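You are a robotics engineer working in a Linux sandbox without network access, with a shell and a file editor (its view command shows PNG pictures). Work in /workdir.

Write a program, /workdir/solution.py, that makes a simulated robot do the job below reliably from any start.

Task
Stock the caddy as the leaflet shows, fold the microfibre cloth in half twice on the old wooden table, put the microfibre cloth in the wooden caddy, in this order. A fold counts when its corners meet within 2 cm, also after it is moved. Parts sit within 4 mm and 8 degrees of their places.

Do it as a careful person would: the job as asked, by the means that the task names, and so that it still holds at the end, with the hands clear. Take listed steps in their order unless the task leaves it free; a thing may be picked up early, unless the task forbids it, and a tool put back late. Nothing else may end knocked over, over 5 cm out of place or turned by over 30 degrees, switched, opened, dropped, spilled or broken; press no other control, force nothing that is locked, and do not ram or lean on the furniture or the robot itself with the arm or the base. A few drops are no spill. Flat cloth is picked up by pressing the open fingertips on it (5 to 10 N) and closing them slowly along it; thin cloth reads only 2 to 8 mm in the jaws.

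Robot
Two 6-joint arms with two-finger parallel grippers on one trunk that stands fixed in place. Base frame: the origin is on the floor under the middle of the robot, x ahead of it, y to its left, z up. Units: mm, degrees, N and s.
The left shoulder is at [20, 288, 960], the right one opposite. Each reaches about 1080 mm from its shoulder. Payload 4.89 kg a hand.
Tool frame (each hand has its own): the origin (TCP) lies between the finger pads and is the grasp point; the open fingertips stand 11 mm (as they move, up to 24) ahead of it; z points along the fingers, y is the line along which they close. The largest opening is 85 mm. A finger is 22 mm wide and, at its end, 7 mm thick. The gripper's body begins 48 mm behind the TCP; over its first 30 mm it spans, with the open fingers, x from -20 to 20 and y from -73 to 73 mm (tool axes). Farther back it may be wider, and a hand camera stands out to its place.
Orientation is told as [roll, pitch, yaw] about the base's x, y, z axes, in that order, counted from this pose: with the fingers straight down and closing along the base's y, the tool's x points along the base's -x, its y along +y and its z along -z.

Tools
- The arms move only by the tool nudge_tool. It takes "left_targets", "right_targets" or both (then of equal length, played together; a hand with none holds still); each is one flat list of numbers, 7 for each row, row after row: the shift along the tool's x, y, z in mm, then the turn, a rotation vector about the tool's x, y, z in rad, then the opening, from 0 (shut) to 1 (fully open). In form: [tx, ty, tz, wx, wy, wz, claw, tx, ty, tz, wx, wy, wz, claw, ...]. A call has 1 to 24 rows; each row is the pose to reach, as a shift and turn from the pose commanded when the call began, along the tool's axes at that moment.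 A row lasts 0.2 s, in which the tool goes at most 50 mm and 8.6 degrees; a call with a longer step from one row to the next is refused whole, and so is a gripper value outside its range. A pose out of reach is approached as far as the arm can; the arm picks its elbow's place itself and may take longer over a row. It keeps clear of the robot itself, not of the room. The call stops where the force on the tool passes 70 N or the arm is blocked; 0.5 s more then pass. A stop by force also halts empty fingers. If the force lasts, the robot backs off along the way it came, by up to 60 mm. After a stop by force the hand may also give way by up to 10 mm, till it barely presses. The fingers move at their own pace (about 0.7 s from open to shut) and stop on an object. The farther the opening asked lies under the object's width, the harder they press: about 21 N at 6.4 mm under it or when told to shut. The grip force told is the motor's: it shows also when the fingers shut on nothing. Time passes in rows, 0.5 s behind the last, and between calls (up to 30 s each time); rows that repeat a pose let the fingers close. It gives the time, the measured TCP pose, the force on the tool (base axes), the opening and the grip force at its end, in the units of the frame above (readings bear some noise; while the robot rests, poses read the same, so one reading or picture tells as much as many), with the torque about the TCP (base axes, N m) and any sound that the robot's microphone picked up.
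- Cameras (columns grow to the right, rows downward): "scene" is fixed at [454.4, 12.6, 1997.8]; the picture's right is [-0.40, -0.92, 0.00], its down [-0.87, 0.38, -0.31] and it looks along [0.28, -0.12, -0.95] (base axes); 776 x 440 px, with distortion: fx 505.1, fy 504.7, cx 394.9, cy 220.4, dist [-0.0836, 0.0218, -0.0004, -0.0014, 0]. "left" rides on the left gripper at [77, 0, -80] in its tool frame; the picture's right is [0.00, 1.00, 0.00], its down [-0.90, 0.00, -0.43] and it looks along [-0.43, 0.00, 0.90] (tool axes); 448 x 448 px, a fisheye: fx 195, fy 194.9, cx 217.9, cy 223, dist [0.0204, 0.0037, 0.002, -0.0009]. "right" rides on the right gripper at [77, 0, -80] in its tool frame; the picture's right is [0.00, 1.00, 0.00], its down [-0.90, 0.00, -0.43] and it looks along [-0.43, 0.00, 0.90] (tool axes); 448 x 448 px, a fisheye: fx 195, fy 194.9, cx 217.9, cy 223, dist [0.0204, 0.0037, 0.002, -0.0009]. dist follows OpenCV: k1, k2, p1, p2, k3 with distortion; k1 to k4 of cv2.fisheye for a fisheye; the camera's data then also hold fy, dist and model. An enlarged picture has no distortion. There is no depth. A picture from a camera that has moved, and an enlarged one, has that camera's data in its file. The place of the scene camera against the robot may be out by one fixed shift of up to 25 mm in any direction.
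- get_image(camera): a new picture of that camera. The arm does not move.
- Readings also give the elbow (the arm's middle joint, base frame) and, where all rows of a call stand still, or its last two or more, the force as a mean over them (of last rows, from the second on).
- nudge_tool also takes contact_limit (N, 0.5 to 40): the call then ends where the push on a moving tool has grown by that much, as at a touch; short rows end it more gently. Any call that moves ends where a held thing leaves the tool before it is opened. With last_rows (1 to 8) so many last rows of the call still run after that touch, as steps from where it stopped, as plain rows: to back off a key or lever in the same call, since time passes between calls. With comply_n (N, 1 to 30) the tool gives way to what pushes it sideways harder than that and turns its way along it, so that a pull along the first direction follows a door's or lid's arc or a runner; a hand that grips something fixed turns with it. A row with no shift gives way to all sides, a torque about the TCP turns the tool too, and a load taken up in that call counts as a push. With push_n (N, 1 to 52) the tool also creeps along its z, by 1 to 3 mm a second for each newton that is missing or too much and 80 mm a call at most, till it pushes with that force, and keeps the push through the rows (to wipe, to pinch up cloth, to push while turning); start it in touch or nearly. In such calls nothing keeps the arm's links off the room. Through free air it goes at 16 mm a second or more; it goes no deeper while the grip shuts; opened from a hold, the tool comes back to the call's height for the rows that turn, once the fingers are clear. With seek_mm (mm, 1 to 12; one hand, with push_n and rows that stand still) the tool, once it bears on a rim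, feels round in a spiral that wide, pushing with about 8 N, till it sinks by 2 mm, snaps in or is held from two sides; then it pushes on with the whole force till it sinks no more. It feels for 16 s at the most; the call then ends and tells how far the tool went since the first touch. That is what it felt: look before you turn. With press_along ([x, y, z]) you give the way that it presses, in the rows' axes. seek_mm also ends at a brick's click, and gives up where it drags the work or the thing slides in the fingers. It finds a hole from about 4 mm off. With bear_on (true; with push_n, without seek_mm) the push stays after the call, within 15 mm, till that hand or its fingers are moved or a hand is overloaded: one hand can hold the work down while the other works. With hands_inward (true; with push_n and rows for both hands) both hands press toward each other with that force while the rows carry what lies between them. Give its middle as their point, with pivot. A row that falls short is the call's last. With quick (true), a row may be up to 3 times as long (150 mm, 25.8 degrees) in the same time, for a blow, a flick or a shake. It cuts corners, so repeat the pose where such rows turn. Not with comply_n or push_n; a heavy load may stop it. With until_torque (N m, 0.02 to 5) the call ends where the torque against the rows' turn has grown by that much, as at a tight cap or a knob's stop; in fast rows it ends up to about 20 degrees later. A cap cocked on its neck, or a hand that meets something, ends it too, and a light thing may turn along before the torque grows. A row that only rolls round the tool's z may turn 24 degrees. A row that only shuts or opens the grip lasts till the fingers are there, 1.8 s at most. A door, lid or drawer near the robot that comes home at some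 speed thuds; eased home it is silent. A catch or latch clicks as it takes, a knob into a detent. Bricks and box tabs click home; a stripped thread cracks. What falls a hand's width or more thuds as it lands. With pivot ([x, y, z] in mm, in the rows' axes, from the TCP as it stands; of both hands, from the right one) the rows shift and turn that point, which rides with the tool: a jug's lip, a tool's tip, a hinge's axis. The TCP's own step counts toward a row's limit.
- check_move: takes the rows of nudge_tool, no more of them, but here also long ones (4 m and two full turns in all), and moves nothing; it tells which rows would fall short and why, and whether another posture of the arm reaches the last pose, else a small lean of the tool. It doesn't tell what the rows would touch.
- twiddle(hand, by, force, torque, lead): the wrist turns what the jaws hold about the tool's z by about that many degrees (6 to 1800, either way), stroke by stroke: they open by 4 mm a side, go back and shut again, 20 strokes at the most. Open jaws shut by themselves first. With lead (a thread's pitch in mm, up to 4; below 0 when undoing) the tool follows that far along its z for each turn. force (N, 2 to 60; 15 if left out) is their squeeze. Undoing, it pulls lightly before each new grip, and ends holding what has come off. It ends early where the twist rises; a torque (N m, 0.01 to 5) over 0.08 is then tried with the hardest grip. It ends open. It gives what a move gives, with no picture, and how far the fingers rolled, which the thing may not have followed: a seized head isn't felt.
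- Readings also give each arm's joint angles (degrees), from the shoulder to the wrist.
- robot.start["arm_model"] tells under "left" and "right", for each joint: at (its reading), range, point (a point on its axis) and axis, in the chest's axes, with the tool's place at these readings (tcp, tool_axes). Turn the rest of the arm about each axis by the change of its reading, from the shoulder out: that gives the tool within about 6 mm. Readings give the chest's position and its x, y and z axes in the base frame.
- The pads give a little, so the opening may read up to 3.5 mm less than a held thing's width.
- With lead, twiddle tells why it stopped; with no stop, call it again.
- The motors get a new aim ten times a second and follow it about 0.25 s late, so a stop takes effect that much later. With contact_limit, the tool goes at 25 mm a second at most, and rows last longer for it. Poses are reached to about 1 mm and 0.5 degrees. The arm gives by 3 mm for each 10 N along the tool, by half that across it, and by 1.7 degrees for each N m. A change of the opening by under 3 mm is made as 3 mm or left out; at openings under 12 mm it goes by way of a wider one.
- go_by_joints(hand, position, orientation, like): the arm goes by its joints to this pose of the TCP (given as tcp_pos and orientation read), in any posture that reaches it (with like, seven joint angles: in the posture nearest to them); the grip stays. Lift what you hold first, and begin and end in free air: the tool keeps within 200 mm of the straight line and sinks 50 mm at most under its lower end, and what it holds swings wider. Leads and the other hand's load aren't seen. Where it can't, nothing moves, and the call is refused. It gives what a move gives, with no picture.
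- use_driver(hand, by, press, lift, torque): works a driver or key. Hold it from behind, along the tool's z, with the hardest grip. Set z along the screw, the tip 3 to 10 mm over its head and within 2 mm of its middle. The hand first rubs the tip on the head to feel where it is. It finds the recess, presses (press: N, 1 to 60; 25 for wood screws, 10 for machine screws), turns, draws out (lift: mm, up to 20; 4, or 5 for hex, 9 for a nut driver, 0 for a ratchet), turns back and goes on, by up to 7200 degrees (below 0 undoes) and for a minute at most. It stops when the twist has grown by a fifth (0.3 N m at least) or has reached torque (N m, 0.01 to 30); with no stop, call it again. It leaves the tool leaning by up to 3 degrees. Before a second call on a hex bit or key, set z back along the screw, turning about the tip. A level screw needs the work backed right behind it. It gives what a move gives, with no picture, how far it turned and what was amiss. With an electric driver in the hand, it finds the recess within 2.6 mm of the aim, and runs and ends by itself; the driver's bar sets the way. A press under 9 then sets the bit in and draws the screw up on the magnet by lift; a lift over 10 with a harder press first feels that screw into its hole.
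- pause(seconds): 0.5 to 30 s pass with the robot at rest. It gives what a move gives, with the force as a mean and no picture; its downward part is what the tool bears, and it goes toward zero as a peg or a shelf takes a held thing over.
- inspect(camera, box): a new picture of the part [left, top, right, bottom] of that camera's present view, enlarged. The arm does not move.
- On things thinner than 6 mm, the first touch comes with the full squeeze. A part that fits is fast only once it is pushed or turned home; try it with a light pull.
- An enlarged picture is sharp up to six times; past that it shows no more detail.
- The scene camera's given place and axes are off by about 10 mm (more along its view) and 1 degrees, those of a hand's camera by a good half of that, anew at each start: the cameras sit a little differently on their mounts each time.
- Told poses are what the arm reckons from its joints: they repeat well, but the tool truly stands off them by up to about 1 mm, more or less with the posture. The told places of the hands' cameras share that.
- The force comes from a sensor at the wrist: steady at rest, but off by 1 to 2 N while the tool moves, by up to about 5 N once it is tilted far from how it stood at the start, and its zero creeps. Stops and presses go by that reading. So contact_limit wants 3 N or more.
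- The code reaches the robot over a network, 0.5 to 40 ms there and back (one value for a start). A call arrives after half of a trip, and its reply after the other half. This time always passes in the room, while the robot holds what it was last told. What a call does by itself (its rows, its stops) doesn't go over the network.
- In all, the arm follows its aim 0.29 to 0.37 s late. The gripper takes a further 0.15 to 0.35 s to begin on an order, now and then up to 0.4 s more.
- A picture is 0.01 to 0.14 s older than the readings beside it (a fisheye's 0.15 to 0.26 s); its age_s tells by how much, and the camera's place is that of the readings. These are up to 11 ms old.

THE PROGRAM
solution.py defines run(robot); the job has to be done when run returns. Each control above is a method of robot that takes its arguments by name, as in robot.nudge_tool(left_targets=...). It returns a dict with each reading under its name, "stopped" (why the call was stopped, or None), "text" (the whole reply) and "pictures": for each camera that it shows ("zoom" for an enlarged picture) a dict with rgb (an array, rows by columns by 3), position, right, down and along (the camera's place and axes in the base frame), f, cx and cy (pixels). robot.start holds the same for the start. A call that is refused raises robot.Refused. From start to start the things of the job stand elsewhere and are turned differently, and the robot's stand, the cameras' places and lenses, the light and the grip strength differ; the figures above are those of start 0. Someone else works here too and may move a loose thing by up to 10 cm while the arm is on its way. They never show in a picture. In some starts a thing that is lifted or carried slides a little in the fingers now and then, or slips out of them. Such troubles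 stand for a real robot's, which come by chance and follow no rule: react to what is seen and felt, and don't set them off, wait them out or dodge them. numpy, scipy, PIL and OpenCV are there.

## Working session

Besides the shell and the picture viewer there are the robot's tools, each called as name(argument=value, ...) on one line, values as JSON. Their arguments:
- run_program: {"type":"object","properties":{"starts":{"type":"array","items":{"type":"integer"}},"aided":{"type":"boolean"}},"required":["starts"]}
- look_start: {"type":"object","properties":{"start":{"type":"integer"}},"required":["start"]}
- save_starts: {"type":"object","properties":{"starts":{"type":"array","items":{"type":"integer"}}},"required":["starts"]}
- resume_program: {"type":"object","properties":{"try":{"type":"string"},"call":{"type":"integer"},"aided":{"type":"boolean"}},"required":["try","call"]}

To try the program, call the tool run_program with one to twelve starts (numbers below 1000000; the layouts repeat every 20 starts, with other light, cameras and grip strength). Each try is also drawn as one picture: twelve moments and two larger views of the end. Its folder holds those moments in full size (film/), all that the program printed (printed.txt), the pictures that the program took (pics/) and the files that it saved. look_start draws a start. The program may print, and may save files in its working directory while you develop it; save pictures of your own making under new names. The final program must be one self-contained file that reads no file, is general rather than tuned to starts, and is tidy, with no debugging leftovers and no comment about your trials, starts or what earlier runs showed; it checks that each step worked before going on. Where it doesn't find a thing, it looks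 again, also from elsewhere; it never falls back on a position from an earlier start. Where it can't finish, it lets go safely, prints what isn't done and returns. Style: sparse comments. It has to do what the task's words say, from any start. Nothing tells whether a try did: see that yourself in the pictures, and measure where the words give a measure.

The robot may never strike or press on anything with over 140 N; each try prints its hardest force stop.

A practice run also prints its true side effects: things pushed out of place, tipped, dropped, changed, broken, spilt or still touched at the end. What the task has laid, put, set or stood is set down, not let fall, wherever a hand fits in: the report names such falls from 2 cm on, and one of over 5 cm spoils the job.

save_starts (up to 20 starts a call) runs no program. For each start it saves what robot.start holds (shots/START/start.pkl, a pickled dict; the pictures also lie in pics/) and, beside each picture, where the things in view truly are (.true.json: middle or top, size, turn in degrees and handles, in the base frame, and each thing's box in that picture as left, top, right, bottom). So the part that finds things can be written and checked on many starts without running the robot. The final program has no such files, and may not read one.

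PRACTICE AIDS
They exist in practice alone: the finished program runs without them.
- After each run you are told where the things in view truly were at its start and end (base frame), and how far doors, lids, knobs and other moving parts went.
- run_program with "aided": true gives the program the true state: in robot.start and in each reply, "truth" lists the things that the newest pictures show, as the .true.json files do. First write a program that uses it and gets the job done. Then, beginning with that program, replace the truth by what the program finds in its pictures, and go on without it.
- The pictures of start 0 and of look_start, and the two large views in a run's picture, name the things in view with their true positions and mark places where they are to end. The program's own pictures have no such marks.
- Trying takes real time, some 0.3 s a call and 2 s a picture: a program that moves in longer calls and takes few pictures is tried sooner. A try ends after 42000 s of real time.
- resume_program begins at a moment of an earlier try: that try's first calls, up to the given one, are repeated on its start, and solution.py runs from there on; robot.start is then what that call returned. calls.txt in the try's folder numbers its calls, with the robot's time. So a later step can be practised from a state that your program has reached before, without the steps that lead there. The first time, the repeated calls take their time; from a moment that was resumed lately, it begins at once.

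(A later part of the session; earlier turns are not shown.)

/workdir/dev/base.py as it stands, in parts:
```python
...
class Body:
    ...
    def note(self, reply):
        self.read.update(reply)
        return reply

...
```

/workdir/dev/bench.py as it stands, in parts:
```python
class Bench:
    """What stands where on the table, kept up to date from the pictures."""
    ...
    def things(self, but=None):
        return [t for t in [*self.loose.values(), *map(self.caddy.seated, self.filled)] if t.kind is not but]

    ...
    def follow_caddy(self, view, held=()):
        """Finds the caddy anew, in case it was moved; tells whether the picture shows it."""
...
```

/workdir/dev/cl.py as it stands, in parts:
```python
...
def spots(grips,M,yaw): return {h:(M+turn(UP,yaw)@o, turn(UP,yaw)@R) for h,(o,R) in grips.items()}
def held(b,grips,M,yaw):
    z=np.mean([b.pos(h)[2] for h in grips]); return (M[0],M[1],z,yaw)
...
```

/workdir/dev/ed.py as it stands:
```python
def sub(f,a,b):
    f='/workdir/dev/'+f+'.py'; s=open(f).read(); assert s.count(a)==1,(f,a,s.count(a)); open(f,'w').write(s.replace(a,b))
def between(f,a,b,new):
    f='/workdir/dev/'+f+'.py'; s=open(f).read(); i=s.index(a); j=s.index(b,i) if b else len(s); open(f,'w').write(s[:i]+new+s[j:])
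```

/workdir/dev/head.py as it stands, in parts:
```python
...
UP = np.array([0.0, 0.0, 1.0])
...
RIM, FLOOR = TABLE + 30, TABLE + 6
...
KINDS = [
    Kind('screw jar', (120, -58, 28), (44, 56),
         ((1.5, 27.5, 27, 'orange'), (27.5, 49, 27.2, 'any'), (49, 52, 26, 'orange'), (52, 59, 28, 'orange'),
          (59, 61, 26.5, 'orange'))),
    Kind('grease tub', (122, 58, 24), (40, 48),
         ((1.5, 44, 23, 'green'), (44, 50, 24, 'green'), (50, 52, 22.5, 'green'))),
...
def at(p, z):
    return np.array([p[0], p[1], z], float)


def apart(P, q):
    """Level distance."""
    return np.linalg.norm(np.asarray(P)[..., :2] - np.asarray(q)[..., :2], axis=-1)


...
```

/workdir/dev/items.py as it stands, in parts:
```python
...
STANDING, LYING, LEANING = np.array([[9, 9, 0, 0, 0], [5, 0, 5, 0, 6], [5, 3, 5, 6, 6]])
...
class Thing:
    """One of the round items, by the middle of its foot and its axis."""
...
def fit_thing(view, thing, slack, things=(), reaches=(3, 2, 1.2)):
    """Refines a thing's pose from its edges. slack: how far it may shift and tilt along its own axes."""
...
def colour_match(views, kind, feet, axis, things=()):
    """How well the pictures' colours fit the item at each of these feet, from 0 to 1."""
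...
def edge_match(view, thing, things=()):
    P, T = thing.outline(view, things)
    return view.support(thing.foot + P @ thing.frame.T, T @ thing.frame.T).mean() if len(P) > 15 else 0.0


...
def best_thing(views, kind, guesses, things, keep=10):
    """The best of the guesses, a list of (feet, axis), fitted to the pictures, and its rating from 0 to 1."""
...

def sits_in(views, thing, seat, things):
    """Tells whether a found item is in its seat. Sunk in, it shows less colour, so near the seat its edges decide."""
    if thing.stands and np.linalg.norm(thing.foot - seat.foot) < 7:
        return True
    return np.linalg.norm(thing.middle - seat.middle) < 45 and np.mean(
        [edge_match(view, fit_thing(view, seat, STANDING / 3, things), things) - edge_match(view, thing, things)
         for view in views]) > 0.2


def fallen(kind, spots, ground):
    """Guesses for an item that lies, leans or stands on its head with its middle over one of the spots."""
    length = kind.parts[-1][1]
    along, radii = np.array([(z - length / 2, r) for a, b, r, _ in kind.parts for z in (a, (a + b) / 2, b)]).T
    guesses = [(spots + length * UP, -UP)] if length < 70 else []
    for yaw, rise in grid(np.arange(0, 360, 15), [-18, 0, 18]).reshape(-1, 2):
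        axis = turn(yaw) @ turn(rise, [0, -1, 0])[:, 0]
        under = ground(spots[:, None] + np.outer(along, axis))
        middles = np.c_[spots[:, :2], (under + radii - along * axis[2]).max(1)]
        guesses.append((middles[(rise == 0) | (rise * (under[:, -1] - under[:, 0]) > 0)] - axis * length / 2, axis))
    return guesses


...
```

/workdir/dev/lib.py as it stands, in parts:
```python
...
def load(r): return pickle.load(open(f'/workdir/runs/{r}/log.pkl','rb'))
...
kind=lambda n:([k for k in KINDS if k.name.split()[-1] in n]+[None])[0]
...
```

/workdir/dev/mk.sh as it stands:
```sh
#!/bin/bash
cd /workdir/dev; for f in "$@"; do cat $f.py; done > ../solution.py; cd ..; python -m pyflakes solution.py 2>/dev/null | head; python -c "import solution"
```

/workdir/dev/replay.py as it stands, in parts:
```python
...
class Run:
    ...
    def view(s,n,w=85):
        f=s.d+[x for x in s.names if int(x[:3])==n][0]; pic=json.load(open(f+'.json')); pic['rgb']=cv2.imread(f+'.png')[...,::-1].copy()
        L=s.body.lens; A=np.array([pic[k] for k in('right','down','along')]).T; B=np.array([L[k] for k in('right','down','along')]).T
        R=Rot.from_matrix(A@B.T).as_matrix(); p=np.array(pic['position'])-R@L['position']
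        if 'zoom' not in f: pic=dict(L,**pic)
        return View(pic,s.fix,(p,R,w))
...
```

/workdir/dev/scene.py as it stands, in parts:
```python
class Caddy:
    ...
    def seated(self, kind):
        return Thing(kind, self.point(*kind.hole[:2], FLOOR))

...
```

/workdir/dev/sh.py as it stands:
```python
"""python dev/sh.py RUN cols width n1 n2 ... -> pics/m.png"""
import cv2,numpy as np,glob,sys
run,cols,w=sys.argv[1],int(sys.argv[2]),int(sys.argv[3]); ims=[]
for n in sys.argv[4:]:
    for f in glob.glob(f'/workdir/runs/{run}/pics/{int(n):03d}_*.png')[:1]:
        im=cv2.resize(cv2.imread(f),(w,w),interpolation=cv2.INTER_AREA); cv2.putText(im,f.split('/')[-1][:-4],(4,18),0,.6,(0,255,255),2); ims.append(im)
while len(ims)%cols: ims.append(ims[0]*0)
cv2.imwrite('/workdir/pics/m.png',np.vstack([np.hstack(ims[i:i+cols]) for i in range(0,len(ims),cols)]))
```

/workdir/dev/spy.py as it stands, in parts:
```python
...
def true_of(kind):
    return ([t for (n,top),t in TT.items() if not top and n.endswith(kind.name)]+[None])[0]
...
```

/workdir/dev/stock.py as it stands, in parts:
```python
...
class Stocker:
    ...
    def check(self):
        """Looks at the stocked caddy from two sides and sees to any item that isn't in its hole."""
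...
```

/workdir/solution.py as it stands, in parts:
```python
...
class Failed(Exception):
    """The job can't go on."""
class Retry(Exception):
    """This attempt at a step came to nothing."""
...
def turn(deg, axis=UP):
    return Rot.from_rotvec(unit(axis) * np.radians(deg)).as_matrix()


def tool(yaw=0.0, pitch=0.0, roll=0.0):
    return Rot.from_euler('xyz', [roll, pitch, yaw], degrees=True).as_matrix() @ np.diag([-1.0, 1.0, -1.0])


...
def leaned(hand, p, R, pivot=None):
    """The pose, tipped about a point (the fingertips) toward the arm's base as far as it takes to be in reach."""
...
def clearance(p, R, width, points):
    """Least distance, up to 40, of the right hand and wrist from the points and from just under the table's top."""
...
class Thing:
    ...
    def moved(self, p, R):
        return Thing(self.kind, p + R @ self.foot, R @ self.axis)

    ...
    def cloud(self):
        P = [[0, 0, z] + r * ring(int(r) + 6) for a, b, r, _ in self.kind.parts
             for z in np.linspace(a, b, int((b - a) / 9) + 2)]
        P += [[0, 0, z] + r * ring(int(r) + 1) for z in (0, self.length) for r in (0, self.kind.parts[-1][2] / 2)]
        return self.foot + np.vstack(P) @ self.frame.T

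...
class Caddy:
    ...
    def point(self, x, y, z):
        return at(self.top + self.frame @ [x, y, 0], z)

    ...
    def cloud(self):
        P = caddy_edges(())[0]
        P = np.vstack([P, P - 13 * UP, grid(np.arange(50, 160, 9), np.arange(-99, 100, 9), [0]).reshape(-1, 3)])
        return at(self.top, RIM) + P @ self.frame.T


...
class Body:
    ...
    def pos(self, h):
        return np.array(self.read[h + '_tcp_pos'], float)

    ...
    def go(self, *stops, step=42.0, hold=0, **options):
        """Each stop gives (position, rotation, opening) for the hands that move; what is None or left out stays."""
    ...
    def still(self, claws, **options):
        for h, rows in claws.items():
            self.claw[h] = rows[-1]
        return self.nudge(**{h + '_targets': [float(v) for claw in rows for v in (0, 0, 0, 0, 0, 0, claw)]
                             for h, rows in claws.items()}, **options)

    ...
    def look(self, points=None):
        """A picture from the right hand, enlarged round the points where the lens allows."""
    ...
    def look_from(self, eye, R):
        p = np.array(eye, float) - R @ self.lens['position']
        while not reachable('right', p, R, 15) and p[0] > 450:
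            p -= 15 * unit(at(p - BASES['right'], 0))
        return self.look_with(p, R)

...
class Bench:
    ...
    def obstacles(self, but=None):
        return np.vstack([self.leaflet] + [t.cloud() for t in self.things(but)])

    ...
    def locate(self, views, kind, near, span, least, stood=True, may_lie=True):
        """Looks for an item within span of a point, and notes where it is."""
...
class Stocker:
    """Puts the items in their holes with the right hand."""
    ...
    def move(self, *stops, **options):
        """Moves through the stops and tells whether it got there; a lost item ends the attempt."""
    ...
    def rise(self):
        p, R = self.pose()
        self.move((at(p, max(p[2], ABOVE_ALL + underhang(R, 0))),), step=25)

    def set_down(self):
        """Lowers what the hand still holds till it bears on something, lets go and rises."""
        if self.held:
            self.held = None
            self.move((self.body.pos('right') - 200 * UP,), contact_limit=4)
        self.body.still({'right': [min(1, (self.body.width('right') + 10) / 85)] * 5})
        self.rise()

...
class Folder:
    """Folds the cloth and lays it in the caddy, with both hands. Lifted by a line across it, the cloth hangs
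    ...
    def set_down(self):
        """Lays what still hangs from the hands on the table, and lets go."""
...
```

```bash
cd /workdir && cat > dev/t_check3.py <<'E'
exec(open('/workdir/dev/replay.py').read())
def above_rim(kind):
    return kind._replace(parts=[(max(a-24,1.5),b-24,r,c) for a,b,r,c in kind.parts])
def rate(views,kind,b,up=0):
    o=[b.caddy,*b.things(kind)]; s=Thing(above_rim(kind),at(b.caddy.seated(kind).foot,RIM))
    t,q=best_thing(views,s.kind,[(s.foot[None],UP)],o)
    return '%2d c%2d d%3.1f'%(q*99,99*colour_match(views,s.kind,s.foot[None],UP,o)[0],9.9 if t is None else min(9.9,apart(t.foot,s.foot)))
for name,(fix,pose,chk) in pickle.load(open('/workdir/dev/check.pkl','rb')).items():
    if len(chk)<2: continue
    r=Run(name); r.fix=fix; b=Bench(r.body); b.caddy=Caddy(pose); b.edge=440; b.filled=list(KINDS)
    views=[r.view(n) for n in chk[:2]]
    for v in views: b.follow_caddy(v)
    print(name[-3:],' | '.join(rate(views,k,b) for k in KINDS))
    if '690' in name:
        ns=[int(x[:3]) for x in r.names if int(x[:3])>=159]
        for i in range(len(ns)-1):
            print('  ',ns[i],' | '.join(rate([r.view(n) for n in ns[i:i+2]],k,b) for k in KINDS))
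E
python dev/t_check3.py; python dev/sh.py 076_start690 4 336 179 181 186 188 199 201 228 232
```

```text
672 75 c90 d1.0 | 79 c82 d0.8 | 68 c92 d0.9 | 68 c80 d1.3 | 69 c94 d0.3 | 65 c88 d1.3
673 50 c89 d5.7 | 74 c85 d1.3 | 76 c91 d0.2 | 60 c73 d0.7 | 52 c87 d0.7 | 39 c84 d0.6
674 77 c92 d1.3 | 81 c90 d0.7 | 67 c91 d0.5 | 67 c82 d0.4 | 65 c92 d1.2 | 74 c92 d0.4
675 63 c93 d5.0 | 89 c90 d0.5 | 68 c93 d1.0 | 59 c74 d0.2 | 66 c88 d0.6 | 53 c93 d0.9
676 53 c96 d4.8 | 67 c77 d1.1 | 67 c90 d1.6 | 54 c76 d1.1 | 66 c88 d0.4 | 60 c86 d0.7
677 67 c92 d0.3 | 80 c90 d1.3 | 74 c91 d0.6 | 64 c71 d0.9 | 65 c91 d0.5 | 56 c83 d0.8
679 57 c93 d5.0 | 80 c89 d2.0 | 77 c93 d0.6 | 67 c71 d1.3 | 64 c87 d0.6 | 51 c83 d0.7
680 52 c91 d4.5 | 83 c86 d1.0 | 68 c89 d1.1 | 72 c76 d0.2 | 61 c91 d0.5 | 65 c86 d1.7
681 71 c93 d0.7 | 75 c82 d0.7 | 78 c90 d0.9 | 52 c73 d4.7 | 59 c86 d0.2 | 71 c89 d0.6
682 50 c89 d4.4 | 63 c78 d0.9 | 72 c92 d1.0 | 48 c71 d1.2 | 66 c91 d0.7 | 64 c94 d0.3
683 70 c95 d1.3 | 63 c70 d1.6 | 71 c90 d1.0 | 54 c74 d0.2 | 62 c87 d0.7 | 62 c89 d0.6
684 53 c89 d4.9 | 65 c77 d1.7 | 70 c83 d0.3 | 63 c68 d1.0 | 65 c88 d0.8 | 54 c88 d1.1
685 74 c93 d1.8 | 70 c73 d0.3 | 73 c85 d0.4 | 61 c73 d0.5 | 65 c87 d0.9 | 57 c88 d0.7
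686 70 c93 d4.5 | 89 c92 d1.6 | 76 c86 d0.8 | 56 c69 d1.3 | 64 c89 d0.5 | 63 c87 d0.8
687 64 c91 d1.8 | 72 c72 d0.4 | 59 c80 d0.3 | 66 c78 d0.2 | 53 c80 d1.1 | 62 c92 d1.3
688 59 c93 d3.6 | 84 c88 d1.0 | 73 c92 d0.4 | 65 c71 d1.0 | 60 c88 d0.9 | 56 c86 d0.2
689 72 c89 d0.9 | 67 c78 d0.8 | 78 c91 d0.9 | 67 c67 d0.9 | 65 c89 d0.9 | 63 c88 d0.7
690 62 c92 d1.4 | 64 c74 d1.4 | 65 c87 d0.9 | 54 c62 d1.4 | 57 c92 d0.6 | 70 c90 d0.9
   159 62 c92 d1.4 | 64 c74 d1.4 | 65 c87 d0.9 | 54 c62 d1.4 | 57 c92 d0.6 | 70 c90 d0.9
   162 43 c86 d2.7 | 74 c86 d0.7 | 47 c56 d1.4 | 53 c67 d0.9 | 50 c80 d0.6 | 38 c82 d1.8
   164 40 c82 d2.7 | 76 c89 d0.5 | 37 c39 d1.4 | 51 c64 d0.9 | 55 c74 d0.1 | 37 c81 d1.8
   168 39 c71 d1.8 | 58 c67 d0.5 | 25 c45 d1.2 | 36 c56 d1.0 | 63 c85 d0.1 | 35 c59 d0.9
   172 48 c71 d1.8 | 78 c84 d0.9 | 29 c42 d1.1 | 30 c47 d1.0 | 58 c80 d1.0 | 54 c70 d0.4
   174 42 c76 d7.5 | 83 c84 d0.2 | 29 c41 d1.1 | 54 c57 d1.0 | 23 c49 d1.0 | 54 c69 d0.4
   179 48 c80 d7.5 | 60 c61 d0.2 | 53 c64 d1.1 | 45 c62 d0.8 | 48 c82 d0.7 | 47 c76 d0.7
   181 61 c74 d0.8 | 56 c61 d0.3 | 53 c65 d1.1 | 44 c64 d0.8 | 48 c83 d0.7 | 47 c74 d0.2
   186 61 c79 d2.1 | 55 c59 d0.3 | 64 c80 d0.7 | 46 c70 d1.3 | 57 c91 d0.3 | 49 c77 d0.2
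   188 60 c80 d2.1 | 72 c77 d0.4 | 63 c79 d0.7 | 57 c73 d0.8 | 56 c90 d0.3 | 47 c78 d0.5
   192 80 c92 d1.6 | 72 c77 d0.4 | 64 c81 d1.1 | 53 c77 d1.6 | 51 c89 d0.9 | 45 c73 d0.5
   194 80 c92 d1.6 | 54 c65 d0.6 | 55 c80 d0.9 | 53 c75 d1.6 | 49 c83 d1.1 | 52 c77 d0.6
   199 84 c93 d1.5 | 54 c65 d0.6 | 53 c75 d0.9 | 68 c78 d0.7 | 48 c79 d1.1 | 51 c77 d0.6
   201 84 c93 d1.5 | 42 c49 d0.4 | 57 c73 d1.3 | 62 c74 d1.3 | 47 c77 d0.8 | 31 c47 d1.3
   205 86 c93 d1.2 | 42 c49 d0.4 | 55 c68 d1.3 | 63 c75 d0.5 | 45 c74 d0.8 | 31 c47 d1.3
   208 85 c92 d1.2 | 11 c48 d0.6 | 68 c80 d1.4 | 66 c77 d0.6 | 55 c78 d1.2 | 23 c40 d1.1
   212 83 c92 d1.4 | 11 c47 d0.6 | 67 c80 d1.4 | 69 c77 d0.6 | 54 c76 d1.2 | 23 c40 d1.1
   214 83 c93 d1.4 | 44 c43 d1.0 | 72 c86 d1.7 | 69 c80 d1.2 | 59 c75 d1.9 |  0 c 2 d9.9
   219 84 c93 d0.9 | 44 c43 d1.0 | 72 c86 d1.7 | 64 c75 d1.2 | 58 c67 d1.9 |  0 c 2 d9.9
   221 76 c93 d1.2 | 32 c50 d1.5 | 74 c86 d1.4 | 61 c74 d1.0 | 57 c66 d2.4 |  0 c 0 d9.9
   225 69 c85 d1.2 | 32 c49 d1.5 | 74 c86 d1.4 | 62 c77 d1.0 | 60 c77 d2.4 |  0 c 0 d9.9
   228 65 c81 d1.3 | 38 c47 d1.5 | 73 c88 d1.6 | 64 c79 d0.3 | 62 c75 d2.5 |  0 c 0 d9.9
   232 63 c76 d1.3 | 38 c47 d1.5 | 73 c89 d1.6 | 64 c79 d0.3 | 62 c75 d2.5 |  0 c 0 d9.9
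   234 65 c80 d1.1 | 35 c47 d1.4 | 75 c87 d1.7 | 63 c77 d1.1 | 62 c75 d2.6 |  0 c 0 d9.9
   239 66 c82 d1.1 | 35 c47 d1.4 | 75 c88 d1.7 | 63 c77 d1.1 | 63 c79 d2.6 |  0 c 0 d9.9
691 68 c93 d0.6 | 77 c81 d0.9 | 75 c92 d0.5 | 64 c77 d1.5 | 66 c88 d1.0 | 55 c84 d1.4
692 84 c94 d1.2 | 82 c88 d0.6 | 71 c92 d0.5 | 58 c76 d1.1 | 63 c90 d0.4 | 54 c91 d1.0
693 65 c86 d1.5 | 72 c83 d1.6 | 76 c88 d0.3 | 59 c73 d1.2 | 63 c86 d0.5 | 61 c87 d0.7
694 54 c93 d5.0 | 67 c74 d1.1 | 65 c81 d0.4 | 65 c76 d0.8 | 63 c87 d0.7 | 63 c87 d1.1
695 59 c94 d1.3 | 83 c87 d0.1 | 71 c85 d0.8 | 53 c78 d0.2 | 63 c90 d1.1 | 56 c88 d1.0
```

View /workdir/pics/m.png

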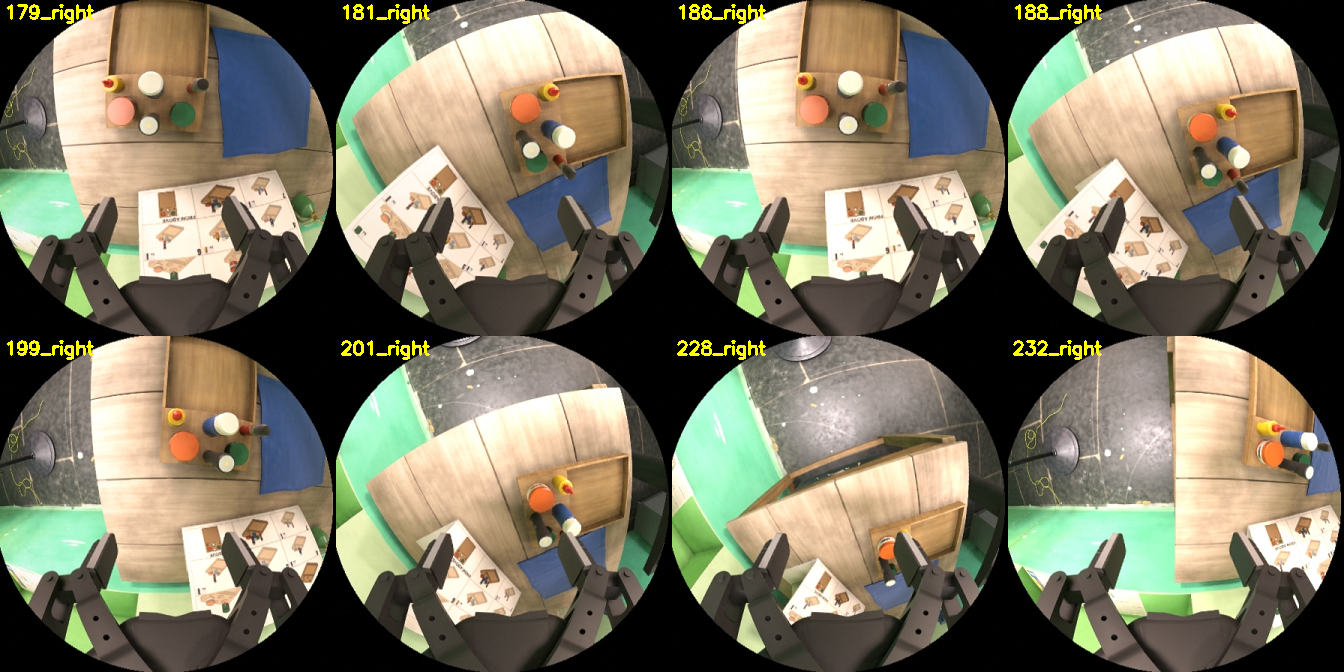

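```bash
cd /workdir && python - <<'E'
exec(open('/workdir/dev/ed.py').read())
between('items','def sits_in(','def fallen(','''def seat_match(views, seat, things):
    """How well the pictures fit the part of a seated item that stands out of its hole, from 0 to 1."""
    sunk = RIM - FLOOR
    kind = seat.kind._replace(parts=[(max(a - sunk, 1.5), b - sunk, *rest) for a, b, *rest in seat.kind.parts])
    top = Thing(kind, at(seat.foot, RIM))
    colours = colour_match(views, kind, top.foot[None], UP, things)[0]
    if colours < 0.2:
        return 0.0
    edges = [edge_match(view, fit_thing(view, top, STANDING / 3, things), things) for view in views]
    return colours * sum(edges) / max(np.count_nonzero(edges), 1)


''')
E
grep -n "def locate" -A32 dev/bench.py; grep -n "def stock" -A22 dev/stock.py; grep -n "def search" -A16 dev/stock.py; cat dev/final.py
```

```text
49:    def locate(self, views, kind, near, span, least, stood=True, may_lie=True):
50-        """Looks for an item within span of a point, and notes where it is."""
51-        others, seat = [self.caddy, *self.things(kind)], self.caddy.seated(kind)
52-        steps = np.arange(-span, span + 1, 5)
53-        spots = grid(near[0] + steps, near[1] + steps, [0]).reshape(-1, 3)
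54-        spots = spots[spots[:, 0] > self.edge]
55-        spots[:, 2] = self.caddy.ground(spots)
56-        marks = spots[:, None] + grid([-12, 0, 12], [-12, 0, 12], [12, 35]).reshape(-1, 3)
57-        hint = np.mean([(view.shows(kind.parts[0][3], marks) * view.inside(view.project(marks))).max(1)
58-                        for view in views], 0)
59-        spots = spots[(hint > 0.3) | (apart(spots, near) < 20)]
60-        guesses = [(spots[apart(spots, seat.foot) > 7], UP), (seat.foot[None], UP)]
61-        thing, rating = best_thing(views, kind, guesses, others)
62-        if may_lie and rating < (least if stood else 0.65):
63-            guesses = fallen(kind, spots[np.round(spots[:, :2].sum(1) / 5) % 2 == 0], self.caddy.ground)
64-            other, better = best_thing(views, kind, guesses, others, keep=40)
65-            note('fallen', better)
66-            if better > max(rating + 0.05, 0.3 * stood):
67-                thing, rating = other, better
68-        note('locate', kind.name, len(views), span, rating, thing=thing)
69-        if rating < least:
70-            return False
71-        self.forget(kind)
72-        if sits_in(views, thing, seat, others):
73-            self.filled.append(kind)
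74-        else:
75-            self.loose[kind] = thing
76-        return True
77-
78-    def forget(self, kind):
79-        self.loose.pop(kind, None)
80-        self.filled = [other for other in self.filled if other is not kind]
81-
326:    def stock(self, kind):
327-        bench, trouble, self.failed = self.bench, None, []
328-        near = bench.caddy.top + [0, -200, 0]
329-        for _ in range(12):
330-            try:
331-                if kind not in bench.loose and kind not in bench.filled:
332-                    self.search(kind, near)
333-                if kind in bench.filled:
334-                    return
335-                self.place(self.pick(kind))
336-            except Retry as error:
337-                note('RETRY', kind.name, error)
338-                trouble, near = error, self.body.pos('right')
339-                self.failed.append(self.pose()[1])
340-                self.set_down()
341-                bench.forget(kind)
342-        raise Failed(trouble)
147:    def search(self, kind, near):
148-        """Looks for an item from more and more places."""
149-        bench, views = self.bench, []
150-        bench.forget(kind)
151-        x, y = np.clip(near[:2], [540, -420], [800, 100])
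152-        for eye, yaw in (((x - 50, y, 1090), 0), ((x, y - 110, 1090), 70), ((x, y + 110, 1090), -70),
153-                         ((560, -400, 1130), 0), ((820, -380, 1120), 0), ((700, 130, 1150), 0),
154-                         ((690, -150, 1170), 120)):
155-            views.append(self.body.look_from(eye, tool(yaw)))
156-            bench.follow_caddy(views[-1])
157-            if len(views) > 1 and bench.locate(views[-3:], kind, (x, y), 450, 0.34, False):
158-                return bench.follow_things(views[-1], kind)
159-        raise Retry('it is nowhere to be seen')
160-
161-    def sight(self, kind):
162-        """Looks at an item from close by; tells whether all is where it was thought to be."""
163-        bench, view = self.bench, self.body.look()
"""Builds the final solution.py: the modules without note() calls."""
import re,subprocess
src=''.join(open(f'/workdir/dev/{f}.py').read() for f in 'head geo see items scene body bench stock fold main'.split())
src=re.sub(r'(?m)^ *note\(.*\)\n','',src)
assert 'note(' not in src and 'TUNE' not in src
open('/workdir/solution.py','w').write(src)
print(subprocess.run('cd /workdir; python -m pyflakes solution.py; python -c "import solution"; wc -l solution.py; awk "length>120{print FILENAME,FNR,length}" solution.py',shell=True,capture_output=True,text=True))
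```

```bash
cd /workdir && python - <<'E'
exec(open('/workdir/dev/ed.py').read())
sub('bench','''        guesses = [(spots[apart(spots, seat.foot) > 7], UP), (seat.foot[None], UP)]
        thing, rating = best_thing(views, kind, guesses, others)
''','''        thing, rating = best_thing(views, kind, [(spots, UP)], others)
        seated = seat_match(views, seat, others)
        note('seated', seated, rating)
        if seated > rating:
            thing, rating = seat, seated
''')
sub('bench','''        if sits_in(views, thing, seat, others):
''','''        if thing is seat:
''')
sub('stock','''                trouble, near = error, self.body.pos('right')
''','''                trouble, near = error, bench.loose[kind].middle if kind in bench.loose else self.body.pos('right')
''')
sub('stock','''            if len(views) > 1 and bench.locate(''','''            if len(views) > 1 + (len(self.failed) > 1) and bench.locate(''')
E
cat > dev/e30.py <<'E'

# releases items off-centre over their holes, then looks as the check does
_stock=Stocker.stock; _lower=Stocker.lower; RNG=[]; DUE=[False]; WHERE=['']
def lower(s,p,R,hole):
    if not (DUE[0] and hole): return _lower(s,p,R,hole)
    DUE[0]=False; b=s.body; rng=RNG[0]; kind=s.held.kind; claw=(kind.hold[1]+8)/85; obs=s.bench.obstacles(kind)
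    for _ in range(30):
        d=turn(rng.uniform(0,360))[:,0]*rng.uniform(0.15,0.6)*kind.hole[2]; q=p+d+(RIM-FLOOR+rng.uniform(3,15))*UP
        if clearance(q,R,85*claw,obs)>2 and cdist(s.held.moved(q,R).cloud(),obs).min()>2: break
    s.move((at(q,b.pos('right')[2]),R),(q,),contact_limit=5); s.held=None
    b.still({'right':[claw]*4}); s.rise(); b.robot.pause(seconds=1)
    deck=s.bench.caddy.point(100,0,1060); TAG[0]='check '+kind.name
    for offset,yaw in (([-130,15,0],0),([-20,-130,0],85)):
        b.look_from(deck+offset,tool(yaw,-20)); LOG[-1].update(filled=[k.name for k in s.bench.filled],caddy=s.bench.caddy.pose)
    TAG[0]=''; t=true_of(kind)
    WHERE[0]='%d,%d,%d/%d'%(*(np.array(t['centre'])-s.bench.caddy.seated(kind).middle),t['tilt'])
    say('RELEASED',kind.name,WHERE[0])
    b.go({'right':leaned('right',at(p,1000),tool())})
    raise Retry('released')
Stocker.lower=lower; _search=Stocker.search
def search(s,kind,near):
    try: return _search(s,kind,near)
    except Retry:
        t=true_of(kind)
        if t['centre'][2]<740 or len(s.failed)>3: raise Failed('not seen')
        raise
Stocker.search=search
def stock(s,kind):
    if not RNG: RNG.append(np.random.default_rng(int(abs(s.body.fix[0])*1e4)))
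    WHERE[0]='-'; DUE[0]=True; t0=CLOCK[0]
    try: _stock(s,kind); res='ok'
    except Failed as e: res=f'FAILED {e}'; s.set_down()
    s.body.look(); t=true_of(kind); res+=' ->%d,%d,%d/%d'%(*(np.array(t['centre'])-s.bench.caddy.seated(kind).middle),t['tilt'])
    say('RESULT',kind.name,WHERE[0],res,CLOCK[0]-t0); print(kind.name.split()[-1],WHERE[0],res,int(CLOCK[0]-t0),end='; ')
Stocker.stock=stock; Stocker.check=lambda s:None; Folder.bring_to=lambda s,n:None
E
dev/mk.sh head geo see items scene body bench stock fold main spy opt e12 e30
```

```text
(no output)
```

run_program(starts=[720,721,722,723,724,725,726,727], aided=true)

```text
start 720: the program ran to its end; ended at 1894 s after 808 calls; force stops 0; side effects: none; picture: runs/079_start720/film.png
truly, at the start (base frame, mm): wooden caddy middle [730.0, -178.0, 765.0], turned -90.0 degrees; orange screw jar middle [574.0, -337.0, 780.0], turned 13.0 degrees; green grease tub middle [591.0, -418.0, 776.0], turned -176.0 degrees; blue cleaner can middle [662.0, -322.0, 806.0], turned -71.0 degrees; yellow oil bottle middle [955.0, -360.0, 801.0], turned -166.0 degrees; small black torch middle [817.0, -436.0, 809.0], turned 41.0 degrees; red round brush middle [727.0, -393.0, 803.0], turned -77.0 degrees; microfibre cloth middle [700.0, 125.0, 753.0], its own corners [[553.0, 310.0, 754.0], [519.0, -11.0, 753.0], [839.0, -53.0, 754.0], [874.0, 269.0, 753.0]], 100% lying open; old wooden table top [890.0, 150.0, 750.0], turned -90.0 degrees; wooden caddy top [676.0, -177.0, 756.0], turned -90.0 degrees
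truly, at the end (base frame, mm): wooden caddy middle [547.0, -152.0, 765.0], turned -87.0 degrees; orange screw jar middle [697.0, -189.0, 807.0], turned -45.0 degrees; green grease tub middle [667.0, -88.0, 782.0], turned -179.0 degrees; blue cleaner can middle [623.0, -148.0, 812.0], turned 58.0 degrees; yellow oil bottle middle [620.0, -225.0, 807.0], turned -60.0 degrees; small black torch middle [684.0, -145.0, 815.0], turned -168.0 degrees; red round brush middle [613.0, -73.0, 809.0], turned 15.0 degrees; microfibre cloth middle [700.0, 125.0, 753.0], its own corners [[553.0, 310.0, 754.0], [519.0, -11.0, 753.0], [832.0, -51.0, 753.0], [874.0, 269.0, 753.0]], 100% lying open; old wooden table top [890.0, 150.0, 750.0], turned -90.0 degrees; wooden caddy top [493.0, -154.0, 756.0], turned -87.0 degrees; vice jaw middle [490.0, 630.0, 820.0], slid to 0.0 (shut 0.0, open 80.0); vice screw bar middle [415.0, 630.0, 796.0], turned to 0.0 degrees (shut 0.0, open 200.0)
truly, parts that move: vice jaw slides from 0 (shut) to 80 (open) mm: 0 at the start, 0 to 0 on the way, 0 at the end; vice screw bar turns from 0 (shut) to 200 (open) degrees: 0 at the start, 0 to 0 on the way, 0 at the end
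jar 10,3,13/43 FAILED it does not keep still ->8,3,13/43 694; tub -1,9,14/37 ok ->0,0,0/0 192; can -3,19,12/25 ok ->0,0,0/0 460; bottle -1,1,0/0 ok ->0,2,0/0 64; torch 5,-2,23/17 ok ->0,0,0/0 382; brush 0,0,0/0 ok ->0,1,0/0 72; Done: the caddy is stocked, and the cloth lies in it, folded twice.
519,-11,753 832,-51,753 874,269,753 553,310,754 max456

start 721: the program ran to its end; ended at 1761 s after 762 calls; force stops 0; side effects: none; picture: runs/079_start721/film.png
truly, at the start (base frame, mm): wooden caddy middle [698.0, -45.0, 765.0], turned -90.0 degrees; orange screw jar middle [534.0, -260.0, 780.0], turned -48.0 degrees; green grease tub middle [734.0, -195.0, 776.0], turned 138.0 degrees; blue cleaner can middle [920.0, -193.0, 806.0], turned 117.0 degrees; yellow oil bottle middle [842.0, -247.0, 801.0], turned -49.0 degrees; small black torch middle [916.0, -115.0, 809.0], turned 91.0 degrees; red round brush middle [605.0, -225.0, 803.0], turned -70.0 degrees; microfibre cloth middle [760.0, 253.0, 753.0], its own corners [[575.0, 400.0, 754.0], [613.0, 79.0, 753.0], [934.0, 111.0, 754.0], [896.0, 432.0, 753.0]], 100% lying open; old wooden table top [890.0, 300.0, 750.0], turned -90.0 degrees; wooden caddy top [643.0, -45.0, 756.0], turned -90.0 degrees
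truly, at the end (base frame, mm): wooden caddy middle [675.0, 9.0, 767.0], turned -87.0 degrees; orange screw jar middle [799.0, -55.0, 801.0], turned 175.0 degrees; green grease tub middle [794.0, 73.0, 786.0], turned 174.0 degrees; blue cleaner can middle [751.0, 12.0, 814.0], turned 100.0 degrees; yellow oil bottle middle [748.0, -64.0, 808.0], turned 59.0 degrees; small black torch middle [813.0, 16.0, 817.0], turned -149.0 degrees; red round brush middle [741.0, 87.0, 814.0], turned 141.0 degrees; microfibre cloth middle [760.0, 253.0, 753.0], its own corners [[575.0, 400.0, 754.0], [613.0, 80.0, 752.0], [934.0, 111.0, 754.0], [896.0, 432.0, 753.0]], 100% lying open; old wooden table top [890.0, 300.0, 750.0], turned -90.0 degrees; wooden caddy top [621.0, 6.0, 758.0], turned -87.0 degrees; leaflet middle [1098.0, 178.0, 883.0], turned -100.0 degrees; vice jaw middle [490.0, 780.0, 820.0], slid to 0.0 (shut 0.0, open 80.0); vice screw bar middle [415.0, 780.0, 796.0], turned to 0.0 degrees (shut 0.0, open 200.0)
truly, parts that move: vice jaw slides from 0 (shut) to 80 (open) mm: 0 at the start, 0 to 0 on the way, 0 at the end; vice screw bar turns from 0 (shut) to 200 (open) degrees: 0 at the start, 0 to 0 on the way, 0 at the end
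jar -8,2,13/65 ok ->4,-3,0/0 355; tub 0,6,13/20 ok ->0,1,4/1 247; can -195,-40,-35/89 ok ->-1,0,2/1 402; bottle -1,0,1/1 ok ->-1,0,1/1 64; torch 58,-7,-31/109 ok ->2,-2,2/1 400; brush -8,8,15/16 ok ->0,1,4/1 264; Done: the caddy is stocked, and the cloth lies in it, folded twice.
613,80,752 896,432,753 575,400,754 934,111,754 max460

start 722: the program ran to its end; ended at 3134 s after 1394 calls; force stops 0; side effects: none; picture: runs/079_start722/film.png
truly, at the start (base frame, mm): wooden caddy middle [631.0, -246.0, 765.0], turned -91.0 degrees; orange screw jar middle [488.0, -463.0, 780.0], turned 3.0 degrees; green grease tub middle [612.0, -403.0, 776.0], turned -89.0 degrees; blue cleaner can middle [855.0, -442.0, 806.0], turned 109.0 degrees; yellow oil bottle middle [487.0, -387.0, 801.0], turned 18.0 degrees; small black torch middle [702.0, -410.0, 809.0], turned 39.0 degrees; red round brush middle [553.0, -384.0, 803.0], turned -89.0 degrees; microfibre cloth middle [661.0, 97.0, 753.0], its own corners [[479.0, 249.0, 754.0], [510.0, -73.0, 753.0], [832.0, -49.0, 754.0], [801.0, 273.0, 753.0]], 100% lying open; old wooden table top [840.0, 100.0, 750.0], turned -90.0 degrees; wooden caddy top [576.0, -245.0, 756.0], turned -91.0 degrees
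truly, at the end (base frame, mm): wooden caddy middle [835.0, -139.0, 765.0], turned -112.0 degrees; orange screw jar middle [932.0, -106.0, 807.0], turned -29.0 degrees; green grease tub middle [976.0, -128.0, 796.0], turned -121.0 degrees; blue cleaner can middle [955.0, -175.0, 799.0], turned -84.0 degrees; yellow oil bottle middle [826.0, -463.0, 765.0], turned 140.0 degrees; small black torch middle [895.0, -212.0, 793.0], turned 41.0 degrees; red round brush middle [773.0, -115.0, 809.0], turned -81.0 degrees; microfibre cloth middle [663.0, 105.0, 757.0], its own corners [[479.0, 248.0, 754.0], [547.0, -67.0, 753.0], [823.0, -20.0, 756.0], [801.0, 273.0, 753.0]], 88% lying open; old wooden table top [840.0, 100.0, 750.0], turned -90.0 degrees; wooden caddy top [784.0, -118.0, 756.0], turned -112.0 degrees; vice jaw middle [440.0, 580.0, 820.0], slid to 0.0 (shut 0.0, open 80.0); leaflet middle [1096.0, -181.0, 883.0], turned -110.0 degrees
truly, parts that move: vice jaw slides from 0 (shut) to 80 (open) mm: 0 at the start, 0 to 0 on the way, 0 at the end; vice screw bar turns from 0 (shut) to 200 (open) degrees: 0 at the start, 0 to 0 on the way, 0 at the end
jar -5,8,14/33 FAILED the grip missed ->-2,10,14/59 776; tub 8,4,14/38 FAILED the grip missed ->12,9,14/41 536; can 18,2,12/24 FAILED not seen ->18,3,12/24 309; bottle 6,21,12/30 ok ->0,-35,-15/51 105; torch 5,-16,1/65 FAILED it does not keep still ->-32,-57,-21/86 1106; brush - FAILED there is no room for the fingers ->-154,-19,0/0 273; Done: the caddy is stocked, and the cloth lies in it, folded twice.
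547,-67,753 801,273,753 479,248,754 823,-20,756 max436

start 723: the program ran to its end; ended at 1225 s after 458 calls; force stops 0; side effects: none; picture: runs/079_start723/film.png
truly, at the start (base frame, mm): wooden caddy middle [668.0, -184.0, 765.0], turned -92.0 degrees; orange screw jar middle [842.0, -378.0, 780.0], turned -126.0 degrees; green grease tub middle [531.0, -407.0, 776.0], turned -71.0 degrees; blue cleaner can middle [654.0, -363.0, 806.0], turned -85.0 degrees; yellow oil bottle middle [725.0, -339.0, 801.0], turned 103.0 degrees; small black torch middle [462.0, -405.0, 809.0], turned -10.0 degrees; red round brush middle [686.0, -415.0, 803.0], turned -128.0 degrees; microfibre cloth middle [697.0, 112.0, 753.0], its own corners [[503.0, 248.0, 754.0], [561.0, -70.0, 753.0], [879.0, -19.0, 754.0], [822.0, 299.0, 753.0]], 100% lying open; old wooden table top [840.0, 150.0, 750.0], turned -90.0 degrees; wooden caddy top [614.0, -181.0, 756.0], turned -92.0 degrees
truly, at the end (base frame, mm): wooden caddy middle [667.0, -180.0, 765.0], turned -92.0 degrees; orange screw jar middle [785.0, -244.0, 786.0], turned -120.0 degrees; green grease tub middle [791.0, -126.0, 782.0], turned -71.0 degrees; blue cleaner can middle [610.0, -223.0, 775.0], turned 53.0 degrees; yellow oil bottle middle [732.0, -258.0, 807.0], turned 132.0 degrees; small black torch middle [805.0, -184.0, 815.0], turned 169.0 degrees; red round brush middle [731.0, -86.0, 821.0], turned -76.0 degrees; microfibre cloth middle [697.0, 112.0, 753.0], its own corners [[503.0, 248.0, 754.0], [561.0, -70.0, 753.0], [879.0, -19.0, 754.0], [822.0, 299.0, 753.0]], 100% lying open; old wooden table top [840.0, 150.0, 750.0], turned -90.0 degrees; wooden caddy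 top [612.0, -178.0, 756.0], turned -92.0 degrees; vice jaw middle [440.0, 630.0, 820.0], slid to 0.0 (shut 0.0, open 80.0); vice screw bar middle [365.0, 630.0, 796.0], turned to 0.0 degrees (shut 0.0, open 200.0); leaflet middle [1000.0, 0.0, 883.0], turned -100.0 degrees; tumbler middle [750.0, 500.0, 796.0], turned -90.0 degrees
truly, parts that move: vice jaw slides from 0 (shut) to 80 (open) mm: 0 at the start, 0 to 0 on the way, 0 at the end; vice screw bar turns from 0 (shut) to 200 (open) degrees: 0 at the start, 0 to 0 on the way, 0 at the end
jar 0,-10,14/28 ok ->0,1,0/0 111; tub 2,-15,24/0 ok ->1,0,0/0 108; can -21,8,10/32 FAILED not seen ->-21,7,10/32 339; bottle -139,141,-36/90 ok ->0,0,0/0 139; torch 44,50,-49/88 ok ->1,0,0/0 269; brush -7,20,11/29 FAILED not seen ->-6,20,11/29 231; Done: the caddy is stocked, and the cloth lies in it, folded twice.
561,-70,753 822,299,753 503,248,754 879,-19,754 max461

start 724: the program ran to its end; ended at 710 s after 354 calls; force stops 0; side effects: none; picture: runs/079_start724/film.png
truly, at the start (base frame, mm): wooden caddy middle [690.0, -135.0, 765.0], turned -87.0 degrees; orange screw jar middle [495.0, -327.0, 780.0], turned 145.0 degrees; green grease tub middle [587.0, -296.0, 776.0], turned -70.0 degrees; blue cleaner can middle [974.0, -210.0, 806.0], turned -67.0 degrees; yellow oil bottle middle [783.0, -374.0, 801.0], turned -39.0 degrees; small black torch middle [868.0, -293.0, 809.0], turned 1.0 degrees; red round brush middle [705.0, -288.0, 803.0], turned -92.0 degrees; microfibre cloth middle [668.0, 205.0, 753.0], its own corners [[465.0, 327.0, 754.0], [546.0, 14.0, 753.0], [860.0, 88.0, 754.0], [779.0, 401.0, 753.0]], 100% lying open; old wooden table top [840.0, 200.0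, 750.0], turned -90.0 degrees; wooden caddy top [636.0, -138.0, 756.0], turned -87.0 degrees; tumbler middle [750.0, 550.0, 796.0], turned -90.0 degrees
truly, at the end (base frame, mm): wooden caddy middle [541.0, -142.0, 765.0], turned -67.0 degrees; orange screw jar middle [800.0, -90.0, 780.0], turned 94.0 degrees; green grease tub middle [626.0, -34.0, 797.0], turned -25.0 degrees; blue cleaner can middle [610.0, -112.0, 812.0], turned -108.0 degrees; yellow oil bottle middle [635.0, -185.0, 807.0], turned -41.0 degrees; small black torch middle [668.0, -86.0, 815.0], turned -101.0 degrees; red round brush middle [576.0, -45.0, 809.0], turned 143.0 degrees; microfibre cloth middle [668.0, 205.0, 753.0], its own corners [[465.0, 327.0, 754.0], [546.0, 14.0, 753.0], [860.0, 88.0, 754.0], [779.0, 401.0, 753.0]], 100% lying open; old wooden table top [840.0, 200.0, 750.0], turned -90.0 degrees; wooden caddy top [491.0, -163.0, 756.0], turned -67.0 degrees; vice jaw middle [440.0, 680.0, 820.0], slid to 0.0 (shut 0.0, open 80.0); vice screw bar middle [365.0, 680.0, 796.0], turned to 0.0 degrees (shut 0.0, open 200.0); tumbler middle [750.0, 550.0, 796.0], turned -90.0 degrees
truly, parts that move: vice jaw slides from 0 (shut) to 80 (open) mm: 0 at the start, 0 to 0 on the way, 0 at the end; vice screw bar turns from 0 (shut) to 200 (open) degrees: 0 at the start, 0 to 0 on the way, 0 at the end
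jar -9,-3,14/31 ok ->-2,3,-6/0 140; tub -2,6,15/51 ok ->-2,6,15/51 58; can -30,34,-13/90 ok ->0,0,0/0 108; bottle 12,7,12/21 ok ->0,0,0/0 137; torch 45,56,-49/88 ok ->0,1,0/0 99; brush -71,-68,-42/90 ok ->1,0,0/0 140; Done: the caddy is stocked, and the cloth lies in it, folded twice.
546,14,753 779,401,753 465,327,754 860,88,754 max461

start 725: the program ran to its end; ended at 1436 s after 526 calls; force stops 0; side effects: none; picture: runs/079_start725/film.png
truly, at the start (base frame, mm): wooden caddy middle [678.0, -143.0, 765.0], turned -90.0 degrees; orange screw jar middle [522.0, -328.0, 780.0], turned 2.0 degrees; green grease tub middle [644.0, -310.0, 776.0], turned -93.0 degrees; blue cleaner can middle [912.0, -334.0, 806.0], turned 153.0 degrees; yellow oil bottle middle [834.0, -379.0, 801.0], turned -28.0 degrees; small black torch middle [756.0, -325.0, 809.0], turned -168.0 degrees; red round brush middle [729.0, -376.0, 803.0], turned -82.0 degrees; microfibre cloth middle [680.0, 223.0, 753.0], its own corners [[509.0, 386.0, 754.0], [518.0, 63.0, 753.0], [841.0, 66.0, 754.0], [832.0, 389.0, 753.0]], 100% lying open; old wooden table top [840.0, 200.0, 750.0], turned -90.0 degrees; wooden caddy top [624.0, -143.0, 756.0], turned -90.0 degrees
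truly, at the end (base frame, mm): wooden caddy middle [678.0, -143.0, 765.0], turned -90.0 degrees; orange screw jar middle [797.0, -211.0, 800.0], turned 18.0 degrees; green grease tub middle [799.0, -85.0, 782.0], turned -95.0 degrees; blue cleaner can middle [753.0, -142.0, 812.0], turned 146.0 degrees; yellow oil bottle middle [748.0, -220.0, 807.0], turned -78.0 degrees; small black torch middle [775.0, -165.0, 794.0], turned 133.0 degrees; red round brush middle [732.0, -84.0, 821.0], turned -54.0 degrees; microfibre cloth middle [680.0, 223.0, 753.0], its own corners [[509.0, 386.0, 754.0], [518.0, 63.0, 753.0], [841.0, 66.0, 754.0], [832.0, 389.0, 753.0]], 100% lying open; old wooden table top [840.0, 200.0, 750.0], turned -90.0 degrees; wooden caddy top [624.0, -144.0, 756.0], turned -90.0 degrees; vice jaw middle [440.0, 680.0, 820.0], slid to 0.0 (shut 0.0, open 80.0); vice screw bar middle [365.0, 680.0, 796.0], turned to 0.0 degrees (shut 0.0, open 200.0); leaflet middle [1016.0, 86.0, 883.0], turned -79.0 degrees; tumbler middle [750.0, 550.0, 796.0], turned -90.0 degrees
truly, parts that move: vice jaw slides from 0 (shut) to 80 (open) mm: 0 at the start, 0 to 0 on the way, 0 at the end; vice screw bar turns from 0 (shut) to 200 (open) degrees: 0 at the start, 0 to 0 on the way, 0 at the end
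jar 0,-11,13/49 ok ->0,-10,13/49 131; tub 0,-13,24/0 ok ->0,0,0/0 87; can 0,0,0/0 ok ->0,0,0/0 54; bottle 0,0,0/0 ok ->0,0,0/0 55; torch -40,-23,-20/88 FAILED there is no room for the fingers ->-39,-23,-20/88 394; brush -14,-17,11/29 FAILED it is not where it was ->-13,-17,11/29 685; Done: the caddy is stocked, and the cloth lies in it, folded twice.
518,63,753 832,389,753 509,386,754 841,66,754 max461

start 726: the program ran to its end; ended at 955 s after 401 calls; force stops 0; side effects: none; picture: runs/079_start726/film.png
truly, at the start (base frame, mm): wooden caddy middle [722.0, -184.0, 765.0], turned -87.0 degrees; orange screw jar middle [534.0, -348.0, 780.0], turned 60.0 degrees; green grease tub middle [743.0, -342.0, 776.0], turned -72.0 degrees; blue cleaner can middle [561.0, -428.0, 806.0], turned -101.0 degrees; yellow oil bottle middle [938.0, -328.0, 801.0], turned 58.0 degrees; small black torch middle [796.0, -415.0, 809.0], turned -5.0 degrees; red round brush middle [677.0, -394.0, 803.0], turned -95.0 degrees; microfibre cloth middle [721.0, 116.0, 753.0], its own corners [[570.0, 298.0, 754.0], [543.0, -24.0, 753.0], [863.0, -59.0, 754.0], [892.0, 264.0, 753.0]], 100% lying open; old wooden table top [890.0, 150.0, 750.0], turned -90.0 degrees; wooden caddy top [668.0, -186.0, 756.0], turned -87.0 degrees
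truly, at the end (base frame, mm): wooden caddy middle [728.0, -186.0, 765.0], turned -90.0 degrees; orange screw jar middle [848.0, -246.0, 786.0], turned 56.0 degrees; green grease tub middle [851.0, -128.0, 782.0], turned -23.0 degrees; blue cleaner can middle [804.0, -186.0, 812.0], turned -49.0 degrees; yellow oil bottle middle [781.0, -273.0, 820.0], turned 179.0 degrees; small black torch middle [866.0, -185.0, 815.0], turned -39.0 degrees; red round brush middle [773.0, -98.0, 819.0], turned -76.0 degrees; microfibre cloth middle [721.0, 116.0, 753.0], its own corners [[570.0, 298.0, 754.0], [543.0, -24.0, 753.0], [863.0, -59.0, 754.0], [892.0, 264.0, 753.0]], 100% lying open; old wooden table top [890.0, 150.0, 750.0], turned -90.0 degrees; wooden caddy top [674.0, -185.0, 756.0], turned -90.0 degrees; vice jaw middle [490.0, 630.0, 820.0], slid to 0.0 (shut 0.0, open 80.0); vice screw bar middle [415.0, 630.0, 796.0], turned to 0.0 degrees (shut 0.0, open 200.0)
truly, parts that move: vice jaw slides from 0 (shut) to 80 (open) mm: 0 at the start, 0 to 0 on the way, 0 at the end; vice screw bar turns from 0 (shut) to 200 (open) degrees: 0 at the start, 0 to 0 on the way, 0 at the end
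jar 0,-1,0/0 ok ->0,-1,0/0 72; tub -6,-5,15/25 ok ->0,0,0/0 120; can -12,-45,-13/90 ok ->0,-1,0/0 145; bottle -16,-11,13/26 FAILED not seen ->-16,-11,13/26 275; torch -43,24,-20/88 ok ->0,0,0/0 114; brush -25,11,9/36 FAILED not seen ->-25,12,9/36 200; Done: the caddy is stocked, and the cloth lies in it, folded twice.
543,-24,753 892,264,753 570,298,754 863,-59,754 max461

start 727: the program ran to its end; ended at 1947 s after 807 calls; force stops 0; side effects: none; picture: runs/079_start727/film.png
truly, at the start (base frame, mm): wooden caddy middle [748.0, -131.0, 765.0], turned -89.0 degrees; orange screw jar middle [688.0, -296.0, 780.0], turned 10.0 degrees; green grease tub middle [828.0, -351.0, 776.0], turned 2.0 degrees; blue cleaner can middle [762.0, -304.0, 806.0], turned -98.0 degrees; yellow oil bottle middle [910.0, -368.0, 801.0], turned -10.0 degrees; small black torch middle [855.0, -276.0, 809.0], turned -133.0 degrees; red round brush middle [769.0, -367.0, 803.0], turned -93.0 degrees; microfibre cloth middle [753.0, 187.0, 753.0], its own corners [[569.0, 336.0, 754.0], [604.0, 15.0, 753.0], [926.0, 43.0, 754.0], [891.0, 365.0, 753.0]], 100% lying open; old wooden table top [940.0, 200.0, 750.0], turned -90.0 degrees; wooden caddy top [694.0, -132.0, 756.0], turned -89.0 degrees
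truly, at the end (base frame, mm): wooden caddy middle [595.0, -11.0, 765.0], turned -63.0 degrees; orange screw jar middle [733.0, -18.0, 801.0], turned -119.0 degrees; green grease tub middle [678.0, 97.0, 782.0], turned -151.0 degrees; blue cleaner can middle [662.0, 24.0, 812.0], turned -79.0 degrees; yellow oil bottle middle [692.0, -47.0, 807.0], turned 16.0 degrees; small black torch middle [718.0, 52.0, 815.0], turned 101.0 degrees; red round brush middle [623.0, 88.0, 809.0], turned -168.0 degrees; microfibre cloth middle [748.0, 207.0, 757.0], its own corners [[569.0, 337.0, 754.0], [606.0, 114.0, 753.0], [880.0, 46.0, 754.0], [891.0, 364.0, 753.0]], 78% lying open; old wooden table top [940.0, 200.0, 750.0], turned -90.0 degrees; wooden caddy top [547.0, -36.0, 756.0], turned -63.0 degrees; vice jaw middle [540.0, 680.0, 820.0], slid to 0.0 (shut 0.0, open 80.0); vice screw bar middle [465.0, 680.0, 796.0], turned to 0.0 degrees (shut 0.0, open 200.0)
truly, parts that move: vice jaw slides from 0 (shut) to 80 (open) mm: 0 at the start, 0 to 0 on the way, 0 at the end; vice screw bar turns from 0 (shut) to 200 (open) degrees: 0 at the start, 0 to 0 on the way, 0 at the end
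jar -3,4,14/23 FAILED the grip missed ->1,-8,14/67 926; tub -1,-8,14/35 ok ->-3,-4,0/0 174; can -13,39,-13/90 ok ->0,0,0/0 100; bottle 0,0,0/0 ok ->0,0,0/0 54; torch 62,5,-50/88 ok ->1,-2,0/0 499; brush -7,74,-31/105 ok ->0,0,0/0 165; Done: the caddy is stocked, and the cloth lies in it, folded twice.
606,114,753 891,364,753 569,337,754 880,46,754 max425
```

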